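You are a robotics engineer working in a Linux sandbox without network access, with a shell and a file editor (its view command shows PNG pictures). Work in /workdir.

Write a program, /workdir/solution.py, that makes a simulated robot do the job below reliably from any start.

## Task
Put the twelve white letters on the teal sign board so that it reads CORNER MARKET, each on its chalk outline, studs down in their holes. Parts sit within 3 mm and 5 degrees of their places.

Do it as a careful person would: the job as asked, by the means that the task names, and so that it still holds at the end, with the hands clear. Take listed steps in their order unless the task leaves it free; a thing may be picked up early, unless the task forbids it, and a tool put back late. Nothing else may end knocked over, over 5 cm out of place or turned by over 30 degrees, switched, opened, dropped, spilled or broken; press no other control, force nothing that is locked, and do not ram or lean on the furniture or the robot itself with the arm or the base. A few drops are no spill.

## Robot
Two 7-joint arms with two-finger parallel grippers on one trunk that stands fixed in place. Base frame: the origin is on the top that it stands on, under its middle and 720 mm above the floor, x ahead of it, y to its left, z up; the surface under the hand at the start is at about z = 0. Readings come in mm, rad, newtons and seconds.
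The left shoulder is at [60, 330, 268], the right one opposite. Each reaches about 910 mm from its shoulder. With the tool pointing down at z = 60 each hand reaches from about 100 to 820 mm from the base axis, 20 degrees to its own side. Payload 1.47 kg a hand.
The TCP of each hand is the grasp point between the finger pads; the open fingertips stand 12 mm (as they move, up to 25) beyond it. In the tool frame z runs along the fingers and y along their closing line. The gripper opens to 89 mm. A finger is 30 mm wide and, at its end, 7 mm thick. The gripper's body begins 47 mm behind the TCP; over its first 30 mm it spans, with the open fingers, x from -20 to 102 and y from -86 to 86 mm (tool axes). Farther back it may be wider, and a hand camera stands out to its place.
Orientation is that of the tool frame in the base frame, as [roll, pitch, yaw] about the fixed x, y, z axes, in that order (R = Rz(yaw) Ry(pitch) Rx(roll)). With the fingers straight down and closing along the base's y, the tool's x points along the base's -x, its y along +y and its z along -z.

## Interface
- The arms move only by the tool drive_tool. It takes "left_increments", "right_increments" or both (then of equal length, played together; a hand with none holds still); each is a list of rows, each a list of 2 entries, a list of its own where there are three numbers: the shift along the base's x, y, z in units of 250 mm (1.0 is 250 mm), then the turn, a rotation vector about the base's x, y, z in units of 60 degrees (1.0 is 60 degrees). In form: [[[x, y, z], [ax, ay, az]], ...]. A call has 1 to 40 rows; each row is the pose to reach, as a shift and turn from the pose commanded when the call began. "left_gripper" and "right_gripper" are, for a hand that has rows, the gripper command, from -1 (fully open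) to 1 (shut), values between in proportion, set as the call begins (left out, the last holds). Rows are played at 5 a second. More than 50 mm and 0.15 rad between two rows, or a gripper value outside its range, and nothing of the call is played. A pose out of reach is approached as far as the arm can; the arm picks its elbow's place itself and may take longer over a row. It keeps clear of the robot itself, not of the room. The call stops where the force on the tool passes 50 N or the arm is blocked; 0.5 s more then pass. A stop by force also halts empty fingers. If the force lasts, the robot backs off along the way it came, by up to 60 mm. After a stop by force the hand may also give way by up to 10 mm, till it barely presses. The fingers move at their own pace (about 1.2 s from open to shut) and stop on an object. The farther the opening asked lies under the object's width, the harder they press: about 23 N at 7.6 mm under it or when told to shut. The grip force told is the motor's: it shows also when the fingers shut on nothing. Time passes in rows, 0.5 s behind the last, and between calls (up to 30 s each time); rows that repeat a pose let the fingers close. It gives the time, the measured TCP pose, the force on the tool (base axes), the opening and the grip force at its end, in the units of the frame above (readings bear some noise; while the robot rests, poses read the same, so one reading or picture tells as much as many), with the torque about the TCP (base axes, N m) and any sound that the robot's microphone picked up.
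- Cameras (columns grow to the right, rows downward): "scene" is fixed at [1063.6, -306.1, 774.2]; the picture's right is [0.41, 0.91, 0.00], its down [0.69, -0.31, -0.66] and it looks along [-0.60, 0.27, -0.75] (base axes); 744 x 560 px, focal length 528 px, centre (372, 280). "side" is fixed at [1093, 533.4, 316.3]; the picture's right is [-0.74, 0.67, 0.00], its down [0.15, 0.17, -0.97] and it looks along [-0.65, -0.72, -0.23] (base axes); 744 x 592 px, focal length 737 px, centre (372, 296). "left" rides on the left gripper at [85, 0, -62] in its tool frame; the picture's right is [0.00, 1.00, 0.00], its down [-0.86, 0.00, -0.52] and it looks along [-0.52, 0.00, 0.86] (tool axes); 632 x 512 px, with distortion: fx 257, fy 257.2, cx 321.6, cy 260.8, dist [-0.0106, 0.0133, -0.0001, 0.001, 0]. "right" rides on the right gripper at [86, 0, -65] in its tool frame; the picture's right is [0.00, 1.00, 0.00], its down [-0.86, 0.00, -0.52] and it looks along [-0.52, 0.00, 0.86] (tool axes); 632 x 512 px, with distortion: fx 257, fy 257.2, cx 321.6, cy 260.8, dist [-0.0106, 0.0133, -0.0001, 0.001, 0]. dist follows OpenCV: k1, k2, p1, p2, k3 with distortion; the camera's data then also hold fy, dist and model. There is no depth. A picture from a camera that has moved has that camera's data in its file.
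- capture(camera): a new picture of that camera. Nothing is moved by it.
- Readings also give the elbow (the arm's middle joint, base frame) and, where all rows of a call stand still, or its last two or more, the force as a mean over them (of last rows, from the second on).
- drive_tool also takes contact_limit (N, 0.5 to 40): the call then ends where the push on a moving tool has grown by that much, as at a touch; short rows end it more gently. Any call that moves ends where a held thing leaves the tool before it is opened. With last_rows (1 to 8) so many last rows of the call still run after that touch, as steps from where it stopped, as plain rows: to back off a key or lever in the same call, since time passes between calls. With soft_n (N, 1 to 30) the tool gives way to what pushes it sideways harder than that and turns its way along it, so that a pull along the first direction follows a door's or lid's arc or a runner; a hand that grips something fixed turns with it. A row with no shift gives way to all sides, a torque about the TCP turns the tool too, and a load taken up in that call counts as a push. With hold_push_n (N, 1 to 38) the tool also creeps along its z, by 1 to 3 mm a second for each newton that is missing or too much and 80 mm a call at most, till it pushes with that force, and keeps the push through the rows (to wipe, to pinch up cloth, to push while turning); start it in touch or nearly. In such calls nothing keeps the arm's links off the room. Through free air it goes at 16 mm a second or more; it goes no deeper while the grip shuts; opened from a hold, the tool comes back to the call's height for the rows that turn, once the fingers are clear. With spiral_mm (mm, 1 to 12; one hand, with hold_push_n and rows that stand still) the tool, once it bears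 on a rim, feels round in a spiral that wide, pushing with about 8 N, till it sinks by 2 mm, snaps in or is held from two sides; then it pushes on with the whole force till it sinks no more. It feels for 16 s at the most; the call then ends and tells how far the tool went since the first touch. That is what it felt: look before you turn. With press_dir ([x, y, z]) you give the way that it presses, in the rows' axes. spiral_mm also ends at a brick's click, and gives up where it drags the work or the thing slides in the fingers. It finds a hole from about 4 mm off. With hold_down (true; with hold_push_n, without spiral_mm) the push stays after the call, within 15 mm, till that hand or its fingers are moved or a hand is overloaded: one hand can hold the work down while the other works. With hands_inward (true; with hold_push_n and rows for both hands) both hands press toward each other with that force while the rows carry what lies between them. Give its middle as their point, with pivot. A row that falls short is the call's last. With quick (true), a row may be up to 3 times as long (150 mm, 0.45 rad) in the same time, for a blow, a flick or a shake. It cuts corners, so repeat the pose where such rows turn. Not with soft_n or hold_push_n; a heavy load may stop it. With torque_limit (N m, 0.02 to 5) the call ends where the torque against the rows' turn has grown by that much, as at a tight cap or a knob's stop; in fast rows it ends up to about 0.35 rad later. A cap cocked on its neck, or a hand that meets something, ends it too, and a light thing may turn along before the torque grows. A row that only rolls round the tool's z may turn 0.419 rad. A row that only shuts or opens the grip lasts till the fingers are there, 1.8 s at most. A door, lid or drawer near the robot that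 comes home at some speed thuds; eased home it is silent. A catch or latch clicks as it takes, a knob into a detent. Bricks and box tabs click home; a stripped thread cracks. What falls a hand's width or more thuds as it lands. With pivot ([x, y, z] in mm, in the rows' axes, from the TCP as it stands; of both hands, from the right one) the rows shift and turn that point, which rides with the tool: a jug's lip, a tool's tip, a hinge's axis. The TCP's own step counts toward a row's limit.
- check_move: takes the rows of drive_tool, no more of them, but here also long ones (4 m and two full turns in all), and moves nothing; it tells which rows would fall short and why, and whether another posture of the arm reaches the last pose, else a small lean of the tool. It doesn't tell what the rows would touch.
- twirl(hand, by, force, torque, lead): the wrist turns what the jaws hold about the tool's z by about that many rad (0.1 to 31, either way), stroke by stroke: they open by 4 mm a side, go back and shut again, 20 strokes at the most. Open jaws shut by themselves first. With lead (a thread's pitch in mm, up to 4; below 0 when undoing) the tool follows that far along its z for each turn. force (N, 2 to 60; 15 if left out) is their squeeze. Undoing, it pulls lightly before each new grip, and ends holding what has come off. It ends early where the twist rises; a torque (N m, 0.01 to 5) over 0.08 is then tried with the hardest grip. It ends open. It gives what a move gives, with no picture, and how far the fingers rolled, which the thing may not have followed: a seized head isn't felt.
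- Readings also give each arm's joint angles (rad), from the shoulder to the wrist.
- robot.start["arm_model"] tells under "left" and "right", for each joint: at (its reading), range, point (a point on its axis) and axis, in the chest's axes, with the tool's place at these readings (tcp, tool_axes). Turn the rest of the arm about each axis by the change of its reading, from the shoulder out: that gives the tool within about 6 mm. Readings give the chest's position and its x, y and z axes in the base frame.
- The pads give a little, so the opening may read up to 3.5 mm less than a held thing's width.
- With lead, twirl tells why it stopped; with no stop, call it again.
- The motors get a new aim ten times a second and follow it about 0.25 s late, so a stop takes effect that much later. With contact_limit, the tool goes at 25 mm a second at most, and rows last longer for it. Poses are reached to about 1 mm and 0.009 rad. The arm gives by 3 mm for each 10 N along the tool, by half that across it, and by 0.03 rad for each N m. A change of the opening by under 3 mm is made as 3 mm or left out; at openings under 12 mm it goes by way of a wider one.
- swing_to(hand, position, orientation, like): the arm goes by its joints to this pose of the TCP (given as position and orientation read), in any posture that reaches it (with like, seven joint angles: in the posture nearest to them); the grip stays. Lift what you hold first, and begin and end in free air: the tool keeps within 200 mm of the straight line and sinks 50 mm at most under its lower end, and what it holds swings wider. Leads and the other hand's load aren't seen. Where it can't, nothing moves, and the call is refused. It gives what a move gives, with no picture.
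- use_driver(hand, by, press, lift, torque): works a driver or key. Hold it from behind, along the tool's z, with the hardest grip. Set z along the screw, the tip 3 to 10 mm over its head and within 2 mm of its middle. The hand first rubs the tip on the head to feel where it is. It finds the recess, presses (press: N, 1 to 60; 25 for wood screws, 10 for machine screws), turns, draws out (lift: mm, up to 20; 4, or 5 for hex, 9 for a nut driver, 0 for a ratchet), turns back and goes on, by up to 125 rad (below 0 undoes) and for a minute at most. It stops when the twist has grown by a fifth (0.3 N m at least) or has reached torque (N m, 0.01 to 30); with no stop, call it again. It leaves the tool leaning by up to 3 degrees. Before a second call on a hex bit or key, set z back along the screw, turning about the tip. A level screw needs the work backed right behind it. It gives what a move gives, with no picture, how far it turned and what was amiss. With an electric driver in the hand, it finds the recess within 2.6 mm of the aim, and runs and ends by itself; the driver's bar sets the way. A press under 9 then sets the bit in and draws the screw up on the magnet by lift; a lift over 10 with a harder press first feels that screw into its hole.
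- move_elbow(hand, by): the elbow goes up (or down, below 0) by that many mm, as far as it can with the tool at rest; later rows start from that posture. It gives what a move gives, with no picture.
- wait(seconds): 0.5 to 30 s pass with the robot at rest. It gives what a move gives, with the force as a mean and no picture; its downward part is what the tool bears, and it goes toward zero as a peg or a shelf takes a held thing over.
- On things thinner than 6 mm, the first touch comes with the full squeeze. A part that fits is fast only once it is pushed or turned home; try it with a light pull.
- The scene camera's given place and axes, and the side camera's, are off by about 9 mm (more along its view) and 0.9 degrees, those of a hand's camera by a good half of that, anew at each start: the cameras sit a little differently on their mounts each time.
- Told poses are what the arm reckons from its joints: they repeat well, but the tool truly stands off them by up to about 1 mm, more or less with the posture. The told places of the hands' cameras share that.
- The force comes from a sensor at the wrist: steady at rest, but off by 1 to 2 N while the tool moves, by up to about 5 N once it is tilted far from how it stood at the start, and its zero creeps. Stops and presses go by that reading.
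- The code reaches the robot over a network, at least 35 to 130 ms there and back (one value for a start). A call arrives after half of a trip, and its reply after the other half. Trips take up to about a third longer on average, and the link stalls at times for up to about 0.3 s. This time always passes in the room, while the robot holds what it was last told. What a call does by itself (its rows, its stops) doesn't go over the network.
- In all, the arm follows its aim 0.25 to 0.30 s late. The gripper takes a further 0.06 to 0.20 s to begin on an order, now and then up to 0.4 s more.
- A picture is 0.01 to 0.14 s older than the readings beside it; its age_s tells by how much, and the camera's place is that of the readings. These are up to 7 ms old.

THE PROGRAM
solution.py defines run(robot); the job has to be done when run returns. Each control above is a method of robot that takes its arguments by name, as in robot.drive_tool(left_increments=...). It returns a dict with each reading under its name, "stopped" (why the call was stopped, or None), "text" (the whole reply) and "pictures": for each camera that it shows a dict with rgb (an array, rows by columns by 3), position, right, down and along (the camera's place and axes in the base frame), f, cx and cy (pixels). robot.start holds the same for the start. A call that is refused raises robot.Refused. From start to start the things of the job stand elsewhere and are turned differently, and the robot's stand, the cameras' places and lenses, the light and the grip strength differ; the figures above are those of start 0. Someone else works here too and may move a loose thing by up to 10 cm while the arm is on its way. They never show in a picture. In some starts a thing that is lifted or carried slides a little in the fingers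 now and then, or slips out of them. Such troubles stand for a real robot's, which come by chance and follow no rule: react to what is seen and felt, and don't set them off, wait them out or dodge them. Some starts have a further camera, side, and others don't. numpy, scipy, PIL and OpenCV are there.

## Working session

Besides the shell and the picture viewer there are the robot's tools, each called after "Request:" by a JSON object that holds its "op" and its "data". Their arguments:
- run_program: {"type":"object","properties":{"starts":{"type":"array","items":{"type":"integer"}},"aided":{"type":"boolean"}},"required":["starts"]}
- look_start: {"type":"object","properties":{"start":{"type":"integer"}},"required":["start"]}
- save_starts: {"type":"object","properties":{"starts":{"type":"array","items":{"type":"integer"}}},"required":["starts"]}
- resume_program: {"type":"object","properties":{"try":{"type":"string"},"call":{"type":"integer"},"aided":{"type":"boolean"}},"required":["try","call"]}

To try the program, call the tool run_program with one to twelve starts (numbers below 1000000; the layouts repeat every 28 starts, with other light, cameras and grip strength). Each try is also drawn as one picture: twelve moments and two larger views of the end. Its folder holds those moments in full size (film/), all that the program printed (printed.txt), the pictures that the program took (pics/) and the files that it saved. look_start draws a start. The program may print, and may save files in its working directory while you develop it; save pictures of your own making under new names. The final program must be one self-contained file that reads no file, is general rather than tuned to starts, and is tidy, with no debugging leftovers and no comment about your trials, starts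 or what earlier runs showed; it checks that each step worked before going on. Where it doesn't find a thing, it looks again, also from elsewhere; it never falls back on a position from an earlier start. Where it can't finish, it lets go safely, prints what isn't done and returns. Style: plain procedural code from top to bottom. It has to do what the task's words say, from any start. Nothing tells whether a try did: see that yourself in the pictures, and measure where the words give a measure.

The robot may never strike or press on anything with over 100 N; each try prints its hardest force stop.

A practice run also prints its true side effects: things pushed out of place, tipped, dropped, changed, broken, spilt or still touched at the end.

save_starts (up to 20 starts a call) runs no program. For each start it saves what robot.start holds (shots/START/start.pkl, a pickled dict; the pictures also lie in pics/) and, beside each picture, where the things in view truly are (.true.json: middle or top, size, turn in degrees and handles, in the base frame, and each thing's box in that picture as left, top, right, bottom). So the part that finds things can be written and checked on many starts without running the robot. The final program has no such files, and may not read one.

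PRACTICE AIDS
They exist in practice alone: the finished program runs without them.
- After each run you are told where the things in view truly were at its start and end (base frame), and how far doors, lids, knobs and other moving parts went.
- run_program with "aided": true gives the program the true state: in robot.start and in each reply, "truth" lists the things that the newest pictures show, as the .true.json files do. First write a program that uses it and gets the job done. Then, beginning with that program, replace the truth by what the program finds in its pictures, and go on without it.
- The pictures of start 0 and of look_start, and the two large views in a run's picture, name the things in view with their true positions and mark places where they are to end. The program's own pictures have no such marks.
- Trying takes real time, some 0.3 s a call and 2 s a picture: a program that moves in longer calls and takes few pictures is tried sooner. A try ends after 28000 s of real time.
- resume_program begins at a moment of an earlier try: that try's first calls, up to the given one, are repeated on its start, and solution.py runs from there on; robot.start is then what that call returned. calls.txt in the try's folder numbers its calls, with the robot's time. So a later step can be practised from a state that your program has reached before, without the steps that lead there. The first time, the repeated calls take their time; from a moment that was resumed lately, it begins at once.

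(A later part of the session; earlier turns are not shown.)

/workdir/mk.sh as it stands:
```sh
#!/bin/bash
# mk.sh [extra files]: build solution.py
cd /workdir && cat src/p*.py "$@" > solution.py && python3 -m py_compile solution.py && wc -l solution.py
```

```bash
cd /workdir && cat src/p8_survey.py src/p9_run.py
```

```text
# ---------------------------------------------------------------- getting to know the table

def teal_middle(view):
    """The middle of the teal patch that a picture shows on the table, or None."""
    pixels = np.argwhere(cv2.erode(teal(view).astype(np.uint8), disc(2)))[:, ::-1]
    points = on_level(view, pixels, BOARD_HEIGHT)
    points = points[((points[:, :2] > TABLE[0, 0]) & (points[:, :2] < TABLE[-1, -1])).all(1)]
    return np.median(points, 0) if len(points) > 500 else None


def sweep(cell, hand):
    """Pictures of a hand's half of the table, from high above."""
    room, views = level_top(100), []
    set_opening(cell, hand, 20)
    for row, y in enumerate((60, 220) if hand == "left" else (-110, -280)):
        for x in (790, 620, 450, 280, 120)[::1 - 2 * row]:
            directions = [slanted(tilt, np.pi * (x > 500)) for tilt in (0, 0.3, 0.6)]
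            views.append(look(cell, hand, np.array([x, y, 15.0]), directions, 255, room, np.array([0, np.pi])))
    return list(filter(None, views))


def find_board(cell):
    """Roughly where the board lies, seen by the fixed camera or else by the hands' cameras; None if by none."""
    spot = teal_middle(make_view(cell.robot.start["pictures"]["scene"], "scene", None, 0))
    for hand in HANDS:
        if spot is None:
            spots = [spot for spot in map(teal_middle, sweep(cell, hand)) if spot is not None]
            spot = np.median(spots, 0) if spots else None
    return spot


def calibrate(cell, hand, spot):
    """Measure the board and the mount of a hand's camera together; returns the pictures, or none if that fails."""
    side, sightings = np.pi / 2 * (1 if hand == "left" else -1), []
    set_opening(cell, hand, 20)
    stances = [(0.2, np.pi, 0), (0.5, side, -side), (0.45, -side, -side), (0.45, 0, np.pi), (0.5, np.pi, np.pi),
               (0.3, side, side), (0.4, 0, 0), (0.3, np.pi, -side), (0.3, 0, -side), (0.4, side, 0)]
    for tilt, bearing, roll in stances:
        view = look(cell, hand, spot, [slanted(tilt, bearing)], 220, level_top(45), np.array([roll]))
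        pairs = view and match_holes(view)
        if pairs:
            sightings.append((view, *pairs))
            spot = rough_board(*sightings[0])[:3, 3]
        if len(sightings) >= 5:
            board, mount, residual = adjust(sightings)
            if residual < 0.5:
                cell.boards[hand], cell.mount[hand] = board, mount
                return [view for view, _, _ in sightings]
    return []


def neutral_warmth(cell, views):
    """What white looks like to a camera, judged from the table's wood beside the jig."""
    pixels, warmths = grid(np.arange(4, 630, 4), np.arange(4, 290, 4)), []
    for view in views:
        points = on_level(view, pixels, 0)
        wood = (height_at(cell.ground, points) < 6) & (np.abs(points[:, :2] - (455, 0)) < (335, 380)).all(1)
        warmths.append(sample(chroma(view.rgb), pixels[wood]))
    return np.median(np.concatenate(warmths)) - 0.22


def first_views(cell):
    """Calibrate both cameras and map the table; returns the pictures taken, or none if the board isn't found."""
    spot, views = find_board(cell), []
    for hand in HANDS:
        own = [] if spot is None else calibrate(cell, hand, spot)
        if not own:
            return []
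        cell.board = cell.boards[hand].copy()
        cell.board[:3, 3] = np.mean([board[:3, 3] for board in cell.boards.values()], 0)
        cell.ground = jig_heights(cell.board)
        for view in own:
            view.pose = view.told @ cell.mount[hand]
        own += sweep(cell, hand)
        cell.neutral[hand] = neutral_warmth(cell, own)
        views += [prepare(view, cell.neutral[hand]) for view in own]
    cell.firm = cv2.erode(cell.ground, disc(3))
    map_table(cell, views)
    return views


def views_round(cell, point, distance, count):
    """Pictures of a point from several sides, by the hand whose shoulder is better placed for it."""
    room, views = obstacles(cell), []
    gaps = {hand: norm(point[:2] - cell.arms[hand].point[0, :2]) for hand in HANDS}
    for hand in sorted(HANDS, key=lambda hand: abs(gaps[hand] - 420) + 120 * (hand in cell.parked)):
        outwards = np.angle((point - cell.arms[hand].point[0]) @ [1, 1j, 0])
        for bearing in outwards + np.pi * np.array([0.4, 1, -0.4, 0, 0.7, -0.7]):
            if len(views) < count:
                set_opening(cell, hand, 20)
                view = look(cell, hand, point, [slanted(tilt, bearing) for tilt in (0.45, 0.25)], distance, room)
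                views += [view] if view else []
    return views


def follow_board(cell, view):
    """Shift the board's pose to where a close picture shows its holes, since it has a little play in the jig."""
    holes, rim = apply(cell.boards[view.hand], HOLES), at_height(4.5 * circle(8), 1)
    holes = holes[[not hidden(view, hole + rim, cell.board, cell.letters).any() for hole in holes]]
    offsets = on_level(view, view.spots, cell.boards[view.hand][2, 3])[:, None] - holes
    weights = (norm(offsets) < 2.5) * unit(view.pose[:3, 3] - holes)[:, 2] ** 6
    drift = np.tensordot(weights, offsets, 2) / (weights.sum() + 0.1) * (1, 1, 0)
    cell.boards = {hand: shift(drift) @ board for hand, board in cell.boards.items()}


def others_than(cell, letter):
    return [other for other in cell.letters if other is not letter]


def tracked(cell, letter, pose, views, spread=0.2):
    """The best fit of a letter near a pose, the same way up."""
    tilts = spread * np.r_[[(0, 0, 0)], np.eye(3), -np.eye(3)]
    others = others_than(cell, letter)
    poses, scores, _ = fit_edges(letter.name, varied(pose, tilts), views, (6, 5, 4, 3), 4.0, cell.board, others)
    poses = np.r_[pose[None], poses[np.argsort(-scores)[:3]]]
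    return max(judged(cell, letter.name, poses, views, others), key=lambda fit: fit.score)


def misplacement(cell, letter, pose, hand):
    """How far a pose is from a letter's place on the board, as a share of what is allowed."""
    name, x, y = PLACES[letter.place]
    goals = cell.boards[hand] @ frame(turn(np.outer((0, np.pi)[:1 + (name in REVERSIBLE)], UP)), (x, y, 0))
    distance, angle = apart(goals, pose)
    return np.maximum(distance / 3, angle / np.radians(5)).min()


def recheck(cell, letter, views):
    """Bring what is known of a letter into line with new pictures; it is forgotten if they don't show it there."""
    views = views_of(views, middle(letter.name, letter.pose), 3)
    if len(views) < 2:
        return
    if letter.place is None:
        fit = refit(cell, letter, views, others_than(cell, letter))
    else:
        fit = tracked(cell, letter, letter.pose, views)
    if not is_sure(fit):
        cell.letters = others_than(cell, letter)
    elif letter.place is None or misplacement(cell, letter, fit.pose, views[0].hand) > 0.85:
        letter.pose, letter.place = fit.pose, None


def rescan(cell, point, radius, views):
    """Go over the loose letters round a point; returns the white spots there that stay in doubt."""
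    for letter in list(cell.letters):
        if letter.place is None and norm(middle(letter.name, letter.pose)[:2] - point[:2]) < radius:
            recheck(cell, letter, views)
    return find_letters(cell, views, norm(TABLE - point[:2]) < radius + 35) if views else []


def settle_doubts(cell, spots):
    """Look closer at doubtful spots while any letter is missing."""
    for spot in spots:
        point = np.r_[spot, height_at(cell.ground, spot) + 15]
        if len(cell.letters) < len(PLACES) and unexplained(cell, spot[None])[0] and off_robot(point) > 35:
            rescan(cell, point, 35, views_round(cell, point, 190, 3))


def survey(cell, views=None):
    """Find the loose letters on the whole table."""
    views = views or [view for hand in sorted(HANDS, key=cell.parked.__contains__) for view in sweep(cell, hand)]
    cell.letters = [letter for letter in cell.letters if letter.place is not None]
    settle_doubts(cell, rescan(cell, cell.board[:3, 3], np.inf, views))


def recover(cell, letter):
    """Find a letter anew after trouble with it, and go over its neighbours."""
    point = np.r_[middle(letter.name, letter.pose)[:2], 25]
    views = views_round(cell, point, 215, 4)
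    if letter.place is not None:
        recheck(cell, letter, views)
    if letter.place is None:
        cell.letters = others_than(cell, letter)
    doubts = rescan(cell, point, 110, views)
    if len(cell.letters) < len(PLACES):
        fit = find_fallen(cell, letter, views)
        cell.letters += [fit] if is_sure(fit) else []
    settle_doubts(cell, doubts)


# ---------------------------------------------------------------- handling a letter

def retreat(cell, hand):
    """Draw an open hand back along its fingers."""
    drive(cell, hand, cell.aim[hand] @ shift(-BACK_OFF * UP), 15)


def rise(cell, hand, height=LIFT):
    """Lift a hand straight up."""
    drive(cell, hand, shift(height * UP) @ cell.aim[hand], 12)


def approach(cell, letter, move):
    """Bring the open hand before a letter; returns whether it got there."""
    hand, grasp = move.hand, letter.pose @ move.grip
    joints, cost = reach(cell, hand, grasp[None], obstacles(cell, without=letter), move.swivels)
    before = grasp @ shift(-BACK_OFF * UP)
    joints = solve(cell.arms[hand], before, joints[0])[0]
    set_opening(cell, hand, move.width + 2 * PLAY)
    return np.isfinite(cost[0]) and travel(cell, hand, before, joints, obstacles(cell))


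def take(cell, letter, move):
    """Check that a letter is still where it was, grip it and lift it; returns whether it was gripped."""
    hand = move.hand
    fit = tracked(cell, letter, letter.pose, [capture(cell, hand)])
    distance, angle = apart(fit.pose, letter.pose)
    if not is_sure(fit) or distance > 6 or angle > 0.15:
        return False
    letter.pose = fit.pose
    grasp = letter.pose @ move.grip
    drive(cell, hand, grasp @ shift(-(BACK_OFF - 8) * UP))
    drive(cell, hand, grasp, 5, contact_limit=4)
    if apart(tool_pose(cell, hand), grasp)[0] > 3.5:
        if not cell.readings["stopped"]:
            cell.shunned[hand].append(grasp)
        retreat(cell, hand)
        return False
    drive(cell, hand, cell.aim[hand], opening=0)
    if not still_holds(cell, hand) or abs(opening_of(cell, hand) + 1 - move.width) > 6:
        set_opening(cell, hand, move.width + 2 * PLAY)
        retreat(cell, hand)
        return False
    cell.held, cell.in_hand = letter, inverse(tool_pose(cell, hand)) @ letter.pose
    rise(cell, hand)
    return True


def fit_held(name, view, in_hand, board):
    """The pose in the tool frame at which a picture shows a held letter, and the share of its edges that show."""
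    view.colour_weight = 0.25  # in the hand's shade a letter takes on the colours round it
    centre = shift(middle(name, in_hand))
    slides = grid((-8, 0, 8), (0,), (-8, 0, 8), (0,), np.arange(-4, 5) * 0.15, (0,))
    poses = view.tool @ centre @ nudge(slides) @ inverse(centre) @ in_hand
    for reaches, spacing in (((6, 5, 4, 3), 4.0), ((3, 2.5, 2, 1.5, 1.2, 1, 1, 1), 2.0)):
        poses, scores, shares = fit_edges(name, np.r_[[view.tool @ in_hand], poses], [view], reaches, spacing, board)
        slid = inverse(view.tool @ centre) @ poses @ inverse(in_hand) @ centre
        scores -= np.abs(np.c_[slid[:, :3, 3], rotvec(slid[:, :3, :3])]) @ (0.7, 2, 0.7, 80, 30, 80)
        order = np.argsort(-scores)
        poses, shares = poses[order][distinct(poses[order], 8, 0.03)], shares[order]
    return inverse(view.tool) @ poses[0], shares[0]


def measure_held(cell, hand):
    """Measure how the letter lies in the fingers, and the board if it is below; returns whether the letter shows."""
    if not still_holds(cell, hand):
        return False
    view = capture(cell, hand)
    in_hand, share = fit_held(cell.held.name, view, cell.in_hand, cell.board)
    if share > 0.45:
        cell.in_hand = in_hand
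    cell.held.pose = view.tool @ cell.in_hand
    follow_board(cell, view)
    return share > 0.45


def replan(cell, move, to_board):
    """Where to carry the held letter, with the grip as it has turned out; None if there is no such place."""
    options = SimpleNamespace(poses=inverse(cell.in_hand)[None], widths=np.array([move.width]), costs=np.zeros(1),
                              kinds=np.zeros(1, int))
    resting, room = resting_costs(cell.held.name, options, -2), obstacles(cell, slack=2)
    return best_move(cell, move.hand, cell.held, options, options.costs, resting, room, to_board=to_board)


def target_of(cell, move):
    """The pose that the held letter is to end in; a place on the board goes with the board."""
    return move.target if move.place is None else cell.boards[move.hand] @ move.target


def carry(cell, move):
    """Bring the held letter over its target; returns whether it got there."""
    room, above = obstacles(cell), shift(LIFT * UP) @ target_of(cell, move) @ inverse(cell.in_hand)
    joints, cost = postures(cell, move.hand, above[None], room, SWIVELS[:3])
    return np.isfinite(cost[0]) and travel(cell, move.hand, above, joints[0], room)


def height_over(cell, move):
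    """How high the held letter is over its target."""
    name, pose = cell.held.name, tool_pose(cell, move.hand) @ cell.in_hand
    return middle(name, pose)[2] - middle(name, target_of(cell, move))[2]


def lower(cell, move, offset, step, **options):
    """Move the held letter to an offset from its target; returns how high over the target it then is (inf if lost)."""
    drive(cell, move.hand, shift(offset) @ target_of(cell, move) @ inverse(cell.in_hand), step, **options)
    return height_over(cell, move) if still_holds(cell, move.hand) else np.inf


def press(cell, move, force, twist):
    """Push the held letter down and twist it to and fro, giving way sideways; returns how high it then is."""
    centre = shift((cell.aim[move.hand] @ cell.in_hand)[:3, 3])
    twists = frame(turn(np.outer(twist * np.array([0, 0, 1, 1, 0, -1, -1, 0, 0]), UP)))
    follow(cell, move.hand, centre @ twists @ inverse(centre) @ cell.aim[move.hand],
           hold_push_n=force, soft_n=1.5, press_dir=[0, 0, -1])
    cell.aim[move.hand] = tool_pose(cell, move.hand)
    return height_over(cell, move)


def feel_in(cell, move, offsets):
    """Try the holes at one offset after another, and let the studs' tips find them; returns whether it is home."""
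    if lower(cell, move, 35 * UP, 15) > 40:
        return False
    for offset in at_height(offsets, 0):
        if lower(cell, move, offset + (STUD_LENGTH + 4) * UP, 5, contact_limit=4) > STUD_LENGTH + 7:
            return False
        height = lower(cell, move, offset - 2 * UP, 2, contact_limit=3)
        if height > STUD_LENGTH + 3:
            return False
        if height > 0.5:
            height = press(cell, move, 8, 0)
        if 2.5 < height < STUD_LENGTH - 2:
            height = press(cell, move, 12, 0.03)
        if height < STUD_LENGTH - 3:
            return height < 3.5
    return False


def insert(cell, move):
    """Lower the held letter's studs into their holes; returns whether it went home."""
    for offsets in (np.zeros((1, 2)), np.r_[[(0, 0)], 1.5 * circle(5)], np.r_[[(0, 0)], 2.5 * circle(8)]):
        if feel_in(cell, move, offsets):
            return True
        rise(cell, move.hand, LIFT - height_over(cell, move))
        if not measure_held(cell, move.hand) or apart(move.grip, inverse(cell.in_hand))[1] > 0.25:
            return False
    return False


def set_down(cell, move):
    """Lower the held letter till it touches."""
    if np.isfinite(lower(cell, move, 45 * UP, 15)) and lower(cell, move, 8 * UP, 5, contact_limit=3) < 10:
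        lower(cell, move, -6 * UP, 2, contact_limit=2)


def let_go(cell, hand):
    """Open the fingers, draw them back, and note where the letter was left."""
    cell.held.pose, cell.held = tool_pose(cell, hand) @ cell.in_hand, None
    if still_holds(cell, hand):
        drive(cell, hand, cell.aim[hand], opening=opening_of(cell, hand) + 2 * PLAY)
    retreat(cell, hand)


def release(cell, move):
    """Let go of the letter; returns whether it then shows at its target."""
    letter, hand = cell.held, move.hand
    let_go(cell, hand)
    view = capture(cell, hand)
    follow_board(cell, view)
    letter.pose, letter.place = target_of(cell, move), move.place
    fit = tracked(cell, letter, letter.pose, [view])
    if letter.place is None and is_sure(fit):
        letter.pose = fit.pose
        return apart(fit.pose, move.target)[1] < 0.3
    return is_sure(fit) and misplacement(cell, letter, fit.pose, hand) < 0.85


def put_back(cell, hand, pose, joints):
    """Bring a letter that is still held to where it was lifted, if possible, and lower it till it rests."""
    if still_holds(cell, hand):
        travel(cell, hand, pose, joints, obstacles(cell))
    if still_holds(cell, hand):
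        drive(cell, hand, shift(-cell.aim[hand][2, 3] * UP) @ cell.aim[hand], 3, contact_limit=3)
    let_go(cell, hand)


def deliver(cell, move):
    """Carry the held letter to the board or to a stopover and let go; returns whether that went as planned."""
    hand, to_board = move.hand, True
    lifted = cell.aim[hand], joint_angles(cell, hand)
    measured = measure_held(cell, hand)
    for _ in range(6):
        onward = measured and still_holds(cell, hand) and replan(cell, move, to_board)
        if not onward:
            break
        if carry(cell, onward):
            measured = measure_held(cell, hand)
            distance, angle = apart(inverse(onward.grip), cell.in_hand)
            if not measured or distance > 6 or angle > 0.15:
                continue
            if onward.place is None:
                set_down(cell, onward)
                return release(cell, onward) and to_board
            if insert(cell, onward):
                return release(cell, onward)
            to_board = False
    put_back(cell, hand, *lifted)
    return False


# ---------------------------------------------------------------- the job

def on_board(cell, letter):
    """Whether a letter lies on the board or so near it that it may be in the way there."""
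    return (np.abs(middle(letter.name, inverse(cell.board) @ letter.pose)[:2]) < (185, 115)).all()


def next_move(cell):
    """The loose letter to handle next, and how: first those in the way, last those that have given trouble."""
    loose = [letter for letter in cell.letters if letter.place is None]
    here = tool_pose(cell, min(HANDS, key=cell.parked.__contains__))[:3, 3]
    loose.sort(key=lambda letter: 1000 * len(cell.failed[letter.name]) - 5500 * on_board(cell, letter)
               + 400 * (letter.pose[2, 2] < 0.8) + norm(letter.pose[:3, 3] - here) - 4 * letter.pose[2, 3])
    for letter in loose:
        move = (on_board(cell, letter) or has_room(cell, letter)) and plan_pick(cell, letter)
        if move:
            return letter, move
    return None, None


def handle(cell, letter, move):
    """Carry out a move, and look for the letter if that goes wrong; returns whether it has brought the letter on."""
    before = letter.pose
    if not approach(cell, letter, move):
        return False
    if not (take(cell, letter, move) and deliver(cell, move)):
        recover(cell, letter)
        return False
    return letter.place is not None or apart(before, letter.pose)[0] > 60 or before[2, :3] @ letter.pose[2, :3] < 0.95


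def check_board(cell):
    """Look at the letters on the board from several sides."""
    halves = apply(cell.board, np.array([(-85, 0, THICK), (85, 0, THICK)]))
    views = [view for point in halves for view in views_round(cell, point, 220, 4)]
    for letter in list(cell.letters):
        recheck(cell, letter, views)


def missing(cell):
    """The letters of the places that are still empty."""
    taken = [letter.place for letter in cell.letters]
    return [name for i, (name, _, _) in enumerate(PLACES) if i not in taken]


def set_letters(cell):
    """Handle one letter after another, till the board is full and checked or nothing helps any more."""
    surveys = 0
    for _ in range(80):
        letter, move = next_move(cell)
        if letter:
            if not handle(cell, letter, move):
                cell.failed[letter.name].append(move.grip)
        elif not missing(cell):
            check_board(cell)
            if not missing(cell):
                return
        elif surveys < 4:
            surveys += 1
            cell.shunned = {hand: [] for hand in HANDS}
            survey(cell)
        else:
            return


def run(robot):
    start = robot.start
    cell = SimpleNamespace(robot=robot, readings=dict(start), arms={hand: make_arm(start, hand) for hand in HANDS},
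                           parked=set(), letters=[], held=None, in_hand=None, boards={}, neutral={},
                           mount={hand: np.eye(4) for hand in HANDS}, shunned={hand: [] for hand in HANDS},
                           failed={name: [] for name in OUTLINES})
    cell.aim = {hand: tool_pose(cell, hand) for hand in HANDS}
    views = first_views(cell)
    if not views:
        print("Not done: the sign board wasn't found, so no letter is set.")
        return
    survey(cell, views)
    del views
    set_letters(cell)
    for hand in HANDS:
        park(cell, hand, obstacles(cell))
    print("Not done: these letters aren't set: " + " ".join(missing(cell)) if missing(cell) else "All letters are set.")
```

View /workdir/runs/016_start52/film.png

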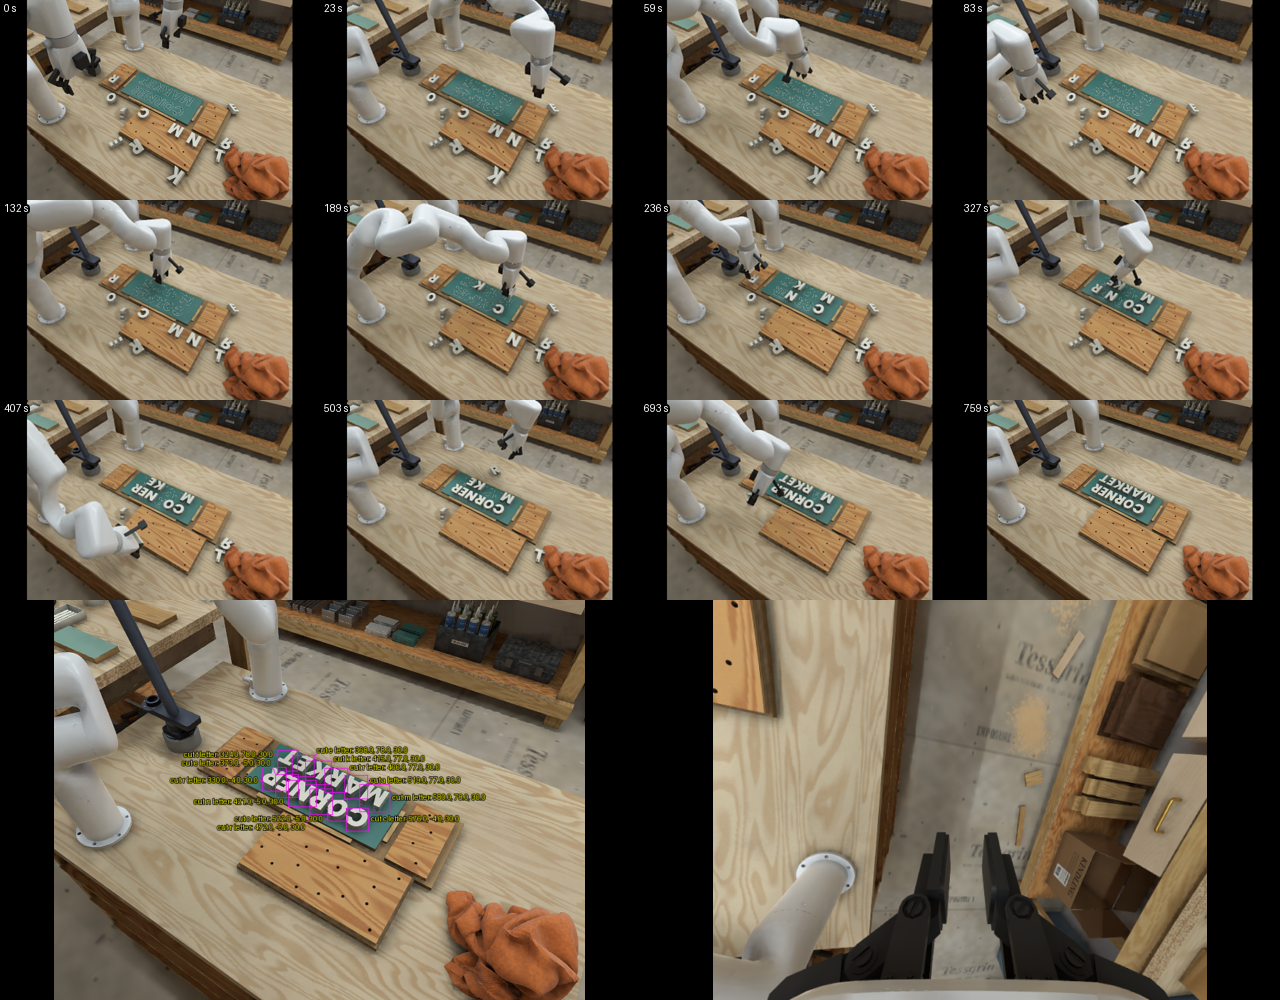

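```bash
cd /workdir && ./mk.sh && awk 'length>120' solution.py | wc -l; grep -n -i "truth\|open(\|pickle\|trace\|debug\|print(" solution.py; python3 -m pyflakes solution.py 2>&1 | head; cp solution.py /workdir/dev/final_v1.txt
```

```text
1777 solution.py
0
1770:        print("Not done: the sign board wasn't found, so no letter is set.")
1777:    print("Not done: these letters aren't set: " + " ".join(missing(cell)) if missing(cell) else "All letters are set.")
python3.13: No module named pyflakes
```

Request:
{"op": "run_program", "data": {"starts": [1009,1010,1012,1013,1015,1022,1030,1033]}}

```text
start 1009: the program ran to its end; ended at 697 s after 403 calls; force stops 0; side effects: none; picture: runs/017_start1009/film.png
truly, at the start (base frame, mm): cut c letter middle [401.0, -113.0, 30.0], turned 180.0 degrees; cut o letter middle [38.0, 178.0, 14.0], turned 152.0 degrees; cut r letter middle [328.0, -248.0, 14.0], turned 46.0 degrees; cut n letter middle [659.0, -113.0, 30.0], turned 180.0 degrees; cut e letter middle [403.0, -299.0, 13.0], turned -29.0 degrees; cut r letter middle [699.0, 169.0, 14.0], turned -5.0 degrees; cut m letter middle [733.0, -162.0, 18.0], turned -135.0 degrees; cut a letter middle [509.0, -285.0, 12.0], turned 86.0 degrees; cut r letter middle [320.0, -123.0, 14.0], turned -6.0 degrees; cut k letter middle [707.0, -293.0, 14.0], turned 27.0 degrees; cut e letter middle [790.0, -13.0, 14.0], turned 162.0 degrees; cut t letter middle [232.0, -120.0, 12.0], turned 75.0 degrees; sign board middle [405.0, 36.0, 20.0], turned 180.0 degrees; sign jig board middle [405.0, -54.0, 13.0], turned 180.0 degrees
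truly, at the end (base frame, mm): cut c letter middle [526.0, -5.0, 30.0], turned -180.0 degrees; cut o letter middle [472.0, -5.0, 30.0], turned 0.0 degrees; cut r letter middle [416.0, 78.0, 30.0], turned -180.0 degrees; cut n letter middle [371.0, -4.0, 30.0], turned -180.0 degrees; cut e letter middle [318.0, 78.0, 30.0], turned 180.0 degrees; cut r letter middle [422.0, -5.0, 30.0], turned -180.0 degrees; cut m letter middle [530.0, 77.0, 30.0], turned 180.0 degrees; cut a letter middle [470.0, 77.0, 30.0], turned 180.0 degrees; cut r letter middle [280.0, -5.0, 30.0], turned -180.0 degrees; cut k letter middle [365.0, 78.0, 30.0], turned 180.0 degrees; cut e letter middle [324.0, -4.0, 30.0], turned 180.0 degrees; cut t letter middle [274.0, 78.0, 30.0], turned 179.0 degrees
All letters are set.

start 1010: the program ran to its end; ended at 632 s after 370 calls; force stops 0; side effects: none; picture: runs/017_start1010/film.png
truly, at the start (base frame, mm): cut c letter middle [401.0, -113.0, 30.0], turned 180.0 degrees; cut o letter middle [133.0, 84.0, 30.0], turned -90.0 degrees; cut r letter middle [262.0, -112.0, 14.0], turned 60.0 degrees; cut n letter middle [489.0, -288.0, 14.0], turned -153.0 degrees; cut e letter middle [644.0, -288.0, 13.0], turned -130.0 degrees; cut r letter middle [686.0, 177.0, 14.0], turned -122.0 degrees; cut m letter middle [573.0, -113.0, 30.0], turned 180.0 degrees; cut a letter middle [259.0, -184.0, 12.0], turned 142.0 degrees; cut r letter middle [176.0, -122.0, 14.0], turned 82.0 degrees; cut k letter middle [752.0, -194.0, 14.0], turned 65.0 degrees; cut e letter middle [763.0, 99.0, 16.0], turned 8.0 degrees; cut t letter middle [487.0, -113.0, 30.0], turned 90.0 degrees; sign board middle [405.0, 36.0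, 20.0], turned -180.0 degrees; sign jig board middle [405.0, -54.0, 13.0], turned -180.0 degrees
truly, at the end (base frame, mm): cut c letter middle [527.0, -5.0, 30.0], turned -180.0 degrees; cut o letter middle [473.0, -5.0, 30.0], turned -179.0 degrees; cut r letter middle [417.0, 77.0, 30.0], turned 180.0 degrees; cut n letter middle [372.0, -5.0, 30.0], turned -180.0 degrees; cut e letter middle [325.0, -5.0, 30.0], turned -180.0 degrees; cut r letter middle [423.0, -5.0, 30.0], turned -180.0 degrees; cut m letter middle [531.0, 77.0, 30.0], turned -180.0 degrees; cut a letter middle [471.0, 76.0, 30.0], turned -180.0 degrees; cut r letter middle [281.0, -6.0, 30.0], turned -180.0 degrees; cut k letter middle [365.0, 77.0, 30.0], turned -180.0 degrees; cut e letter middle [318.0, 77.0, 30.0], turned 180.0 degrees; cut t letter middle [275.0, 77.0, 30.0], turned -179.0 degrees
All letters are set.

start 1012: the program ran to its end; ended at 671 s after 395 calls; force stops 0; side effects: none; picture: runs/017_start1012/film.png
truly, at the start (base frame, mm): cut c letter middle [401.0, -113.0, 30.0], turned 180.0 degrees; cut o letter middle [133.0, 84.0, 30.0], turned -90.0 degrees; cut r letter middle [231.0, -95.0, 16.0], turned 139.0 degrees; cut n letter middle [744.0, -115.0, 14.0], turned -17.0 degrees; cut e letter middle [669.0, -298.0, 16.0], turned -78.0 degrees; cut r letter middle [685.0, 168.0, 14.0], turned -133.0 degrees; cut m letter middle [317.0, -164.0, 14.0], turned -162.0 degrees; cut a letter middle [293.0, -266.0, 12.0], turned -87.0 degrees; cut r letter middle [97.0, 155.0, 20.0], turned -164.0 degrees; cut k letter middle [611.0, -278.0, 14.0], turned -109.0 degrees; cut e letter middle [794.0, 18.0, 16.0], turned 175.0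 degrees; cut t letter middle [495.0, -262.0, 20.0], turned -105.0 degrees; sign board middle [405.0, 36.0, 20.0], turned 180.0 degrees; sign jig board middle [405.0, -54.0, 13.0], turned 180.0 degrees
truly, at the end (base frame, mm): cut c letter middle [527.0, -5.0, 30.0], turned 180.0 degrees; cut o letter middle [472.0, -5.0, 30.0], turned 180.0 degrees; cut r letter middle [281.0, -5.0, 30.0], turned 180.0 degrees; cut n letter middle [372.0, -5.0, 30.0], turned 0.0 degrees; cut e letter middle [324.0, -5.0, 30.0], turned 180.0 degrees; cut r letter middle [423.0, -5.0, 30.0], turned 180.0 degrees; cut m letter middle [531.0, 76.0, 30.0], turned 180.0 degrees; cut a letter middle [471.0, 77.0, 30.0], turned 180.0 degrees; cut r letter middle [417.0, 77.0, 30.0], turned 180.0 degrees; cut k letter middle [365.0, 77.0, 30.0], turned 179.0 degrees; cut e letter middle [319.0, 77.0, 30.0], turned 180.0 degrees; cut t letter middle [275.0, 77.0, 30.0], turned -180.0 degrees
All letters are set.

start 1013: the program ran to its end; ended at 627 s after 349 calls; force stops 0; side effects: none; picture: runs/017_start1013/film.png
truly, at the start (base frame, mm): cut c letter middle [401.0, -113.0, 30.0], turned 180.0 degrees; cut o letter middle [213.0, -142.0, 14.0], turned 112.0 degrees; cut r letter middle [646.0, -287.0, 14.0], turned -178.0 degrees; cut n letter middle [752.0, -68.0, 18.0], turned 18.0 degrees; cut e letter middle [721.0, -274.0, 16.0], turned -172.0 degrees; cut r letter middle [759.0, 53.0, 20.0], turned 71.0 degrees; cut m letter middle [435.0, -290.0, 14.0], turned -95.0 degrees; cut a letter middle [355.0, -274.0, 13.0], turned -36.0 degrees; cut r letter middle [314.0, -174.0, 14.0], turned 71.0 degrees; cut k letter middle [737.0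, -160.0, 14.0], turned -16.0 degrees; cut e letter middle [653.0, 168.0, 16.0], turned -139.0 degrees; cut t letter middle [487.0, -113.0, 30.0], turned 90.0 degrees; sign board middle [405.0, 36.0, 20.0], turned 180.0 degrees; sign jig board middle [405.0, -54.0, 13.0], turned 180.0 degrees; drawer divider middle [395.0, -287.0, -161.0], turned 180.0 degrees; drawer divider middle [455.0, -287.0, -161.0], turned 180.0 degrees
truly, at the end (base frame, mm): cut c letter middle [525.0, -4.0, 30.0], turned 180.0 degrees; cut o letter middle [472.0, -4.0, 30.0], turned 180.0 degrees; cut r letter middle [421.0, -4.0, 30.0], turned -180.0 degrees; cut n letter middle [371.0, -5.0, 30.0], turned -180.0 degrees; cut e letter middle [323.0, -4.0, 30.0], turned -180.0 degrees; cut r letter middle [416.0, 78.0, 30.0], turned -180.0 degrees; cut m letter middle [530.0, 78.0, 30.0], turned -180.0 degrees; cut a letter middle [470.0, 77.0, 30.0], turned 180.0 degrees; cut r letter middle [280.0, -4.0, 30.0], turned -179.0 degrees; cut k letter middle [364.0, 77.0, 30.0], turned -180.0 degrees; cut e letter middle [318.0, 78.0, 30.0], turned -180.0 degrees; cut t letter middle [274.0, 78.0, 30.0], turned 180.0 degrees
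All letters are set.

start 1015: the program ran to its end; ended at 542 s after 314 calls; force stops 0; side effects: none; picture: runs/017_start1015/film.png
truly, at the start (base frame, mm): cut c letter middle [401.0, -113.0, 30.0], turned -180.0 degrees; cut o letter middle [218.0, -200.0, 14.0], turned 36.0 degrees; cut r letter middle [737.0, -165.0, 14.0], turned 108.0 degrees; cut n letter middle [659.0, -113.0, 30.0], turned -180.0 degrees; cut e letter middle [573.0, -201.0, 30.0], turned 90.0 degrees; cut r letter middle [713.0, 168.0, 13.0], turned 82.0 degrees; cut m letter middle [660.0, -291.0, 14.0], turned -66.0 degrees; cut a letter middle [334.0, -185.0, 12.0], turned -13.0 degrees; cut r letter middle [181.0, -107.0, 14.0], turned 121.0 degrees; cut k letter middle [399.0, -291.0, 14.0], turned -168.0 degrees; cut e letter middle [554.0, 172.0, 14.0], turned 38.0 degrees; cut t letter middle [749.0, -74.0, 12.0], turned 136.0 degrees; sign board middle [405.0, 36.0, 20.0], turned -180.0 degrees; sign jig board middle [405.0, -54.0, 13.0], turned -180.0 degrees
truly, at the end (base frame, mm): cut c letter middle [526.0, -5.0, 30.0], turned 180.0 degrees; cut o letter middle [472.0, -5.0, 30.0], turned 0.0 degrees; cut r letter middle [422.0, -5.0, 30.0], turned 180.0 degrees; cut n letter middle [371.0, -5.0, 30.0], turned 180.0 degrees; cut e letter middle [319.0, 78.0, 30.0], turned 180.0 degrees; cut r letter middle [417.0, 77.0, 30.0], turned 180.0 degrees; cut m letter middle [531.0, 77.0, 30.0], turned -180.0 degrees; cut a letter middle [470.0, 77.0, 30.0], turned -180.0 degrees; cut r letter middle [280.0, -4.0, 30.0], turned -179.0 degrees; cut k letter middle [365.0, 77.0, 30.0], turned -180.0 degrees; cut e letter middle [324.0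, -5.0, 30.0], turned 180.0 degrees; cut t letter middle [274.0, 78.0, 30.0], turned 180.0 degrees
All letters are set.

start 1022: the program ran to its end; ended at 563 s after 336 calls; force stops 0; side effects: none; picture: runs/017_start1022/film.png
truly, at the start (base frame, mm): cut c letter middle [401.0, -113.0, 30.0], turned 180.0 degrees; cut o letter middle [41.0, 144.0, 13.0], turned -75.0 degrees; cut r letter middle [356.0, -283.0, 14.0], turned 42.0 degrees; cut n letter middle [748.0, -132.0, 14.0], turned -112.0 degrees; cut e letter middle [745.0, -239.0, 13.0], turned 163.0 degrees; cut r letter middle [677.0, -12.0, 30.0], turned 180.0 degrees; cut m letter middle [511.0, -302.0, 14.0], turned -62.0 degrees; cut a letter middle [186.0, -184.0, 12.0], turned -88.0 degrees; cut r letter middle [175.0, -101.0, 13.0], turned -13.0 degrees; cut k letter middle [633.0, -277.0, 17.0], turned -141.0 degrees; cut e letter middle [650.0, 176.0, 13.0], turned -162.0 degrees; cut t letter middle [294.0, -171.0, 12.0], turned 89.0 degrees; sign board middle [405.0, 36.0, 20.0], turned 180.0 degrees; sign jig board middle [405.0, -54.0, 13.0], turned 180.0 degrees
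truly, at the end (base frame, mm): cut c letter middle [527.0, -6.0, 30.0], turned 180.0 degrees; cut o letter middle [473.0, -6.0, 30.0], turned 0.0 degrees; cut r letter middle [423.0, -6.0, 30.0], turned 180.0 degrees; cut n letter middle [372.0, -5.0, 30.0], turned 0.0 degrees; cut e letter middle [318.0, 77.0, 30.0], turned -180.0 degrees; cut r letter middle [416.0, 76.0, 30.0], turned 180.0 degrees; cut m letter middle [530.0, 76.0, 30.0], turned 180.0 degrees; cut a letter middle [470.0, 77.0, 30.0], turned 180.0 degrees; cut r letter middle [281.0, -6.0, 30.0], turned 180.0 degrees; cut k letter middle [366.0, 77.0, 30.0], turned -180.0 degrees; cut e letter middle [325.0, -5.0, 30.0], turned -180.0 degrees; cut t letter middle [275.0, 77.0, 30.0], turned -179.0 degrees
All letters are set.

start 1030: the program ran to its end; ended at 461 s after 278 calls; force stops 0; side effects: none; picture: runs/017_start1030/film.png
truly, at the start (base frame, mm): cut c letter middle [401.0, -113.0, 30.0], turned 180.0 degrees; cut o letter middle [254.0, -125.0, 14.0], turned 167.0 degrees; cut r letter middle [486.0, -260.0, 18.0], turned -119.0 degrees; cut n letter middle [659.0, -113.0, 30.0], turned 180.0 degrees; cut e letter middle [319.0, -99.0, 13.0], turned 156.0 degrees; cut r letter middle [644.0, 182.0, 14.0], turned -15.0 degrees; cut m letter middle [725.0, -188.0, 20.0], turned -101.0 degrees; cut a letter middle [630.0, -284.0, 12.0], turned 66.0 degrees; cut r letter middle [133.0, -12.0, 30.0], turned -180.0 degrees; cut k letter middle [702.0, -285.0, 14.0], turned -137.0 degrees; cut e letter middle [536.0, 173.0, 13.0], turned 10.0 degrees; cut t letter middle [287.0, -217.0, 12.0], turned 128.0 degrees; sign board middle [405.0, 36.0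, 20.0], turned 180.0 degrees; sign jig board middle [405.0, -54.0, 13.0], turned 180.0 degrees
truly, at the end (base frame, mm): cut c letter middle [526.0, -4.0, 30.0], turned 179.0 degrees; cut o letter middle [472.0, -4.0, 30.0], turned 180.0 degrees; cut r letter middle [417.0, 78.0, 30.0], turned -180.0 degrees; cut n letter middle [371.0, -4.0, 30.0], turned -180.0 degrees; cut e letter middle [324.0, -5.0, 30.0], turned -180.0 degrees; cut r letter middle [422.0, -5.0, 30.0], turned 180.0 degrees; cut m letter middle [530.0, 78.0, 30.0], turned 180.0 degrees; cut a letter middle [470.0, 77.0, 30.0], turned 180.0 degrees; cut r letter middle [280.0, -4.0, 30.0], turned 180.0 degrees; cut k letter middle [365.0, 78.0, 30.0], turned -180.0 degrees; cut e letter middle [318.0, 78.0, 30.0], turned 180.0 degrees; cut t letter middle [274.0, 78.0, 30.0], turned 180.0 degrees
All letters are set.

start 1033: the program ran to its end; ended at 847 s after 490 calls; force stops 0; side effects: none; picture: runs/017_start1033/film.png
truly, at the start (base frame, mm): cut c letter middle [401.0, -113.0, 30.0], turned 180.0 degrees; cut o letter middle [132.0, 168.0, 14.0], turned -10.0 degrees; cut r letter middle [246.0, -114.0, 14.0], turned 119.0 degrees; cut n letter middle [763.0, -109.0, 14.0], turned -167.0 degrees; cut e letter middle [313.0, -125.0, 13.0], turned -89.0 degrees; cut r letter middle [602.0, 166.0, 14.0], turned -98.0 degrees; cut m letter middle [258.0, -205.0, 14.0], turned -40.0 degrees; cut a letter middle [177.0, -111.0, 14.0], turned -59.0 degrees; cut r letter middle [133.0, -12.0, 30.0], turned -180.0 degrees; cut k letter middle [772.0, -200.0, 14.0], turned 14.0 degrees; cut e letter middle [765.0, 56.0, 13.0], turned 0.0 degrees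; cut t letter middle [448.0, -297.0, 12.0], turned -99.0 degrees; sign board middle [405.0, 36.0, 20.0], turned 180.0 degrees; sign jig board middle [405.0, -54.0, 13.0], turned 180.0 degrees
truly, at the end (base frame, mm): cut c letter middle [525.0, -5.0, 30.0], turned 180.0 degrees; cut o letter middle [471.0, -6.0, 30.0], turned 0.0 degrees; cut r letter middle [422.0, -5.0, 30.0], turned -180.0 degrees; cut n letter middle [370.0, -6.0, 30.0], turned 0.0 degrees; cut e letter middle [317.0, 76.0, 30.0], turned -180.0 degrees; cut r letter middle [280.0, -6.0, 30.0], turned 180.0 degrees; cut m letter middle [529.0, 76.0, 30.0], turned 180.0 degrees; cut a letter middle [469.0, 77.0, 30.0], turned 180.0 degrees; cut r letter middle [416.0, 76.0, 30.0], turned -180.0 degrees; cut k letter middle [364.0, 76.0, 30.0], turned 180.0 degrees; cut e letter middle [324.0, -6.0, 30.0], turned 180.0 degrees; cut t letter middle [273.0, 76.0, 30.0], turned -180.0 degrees
All letters are set.
```

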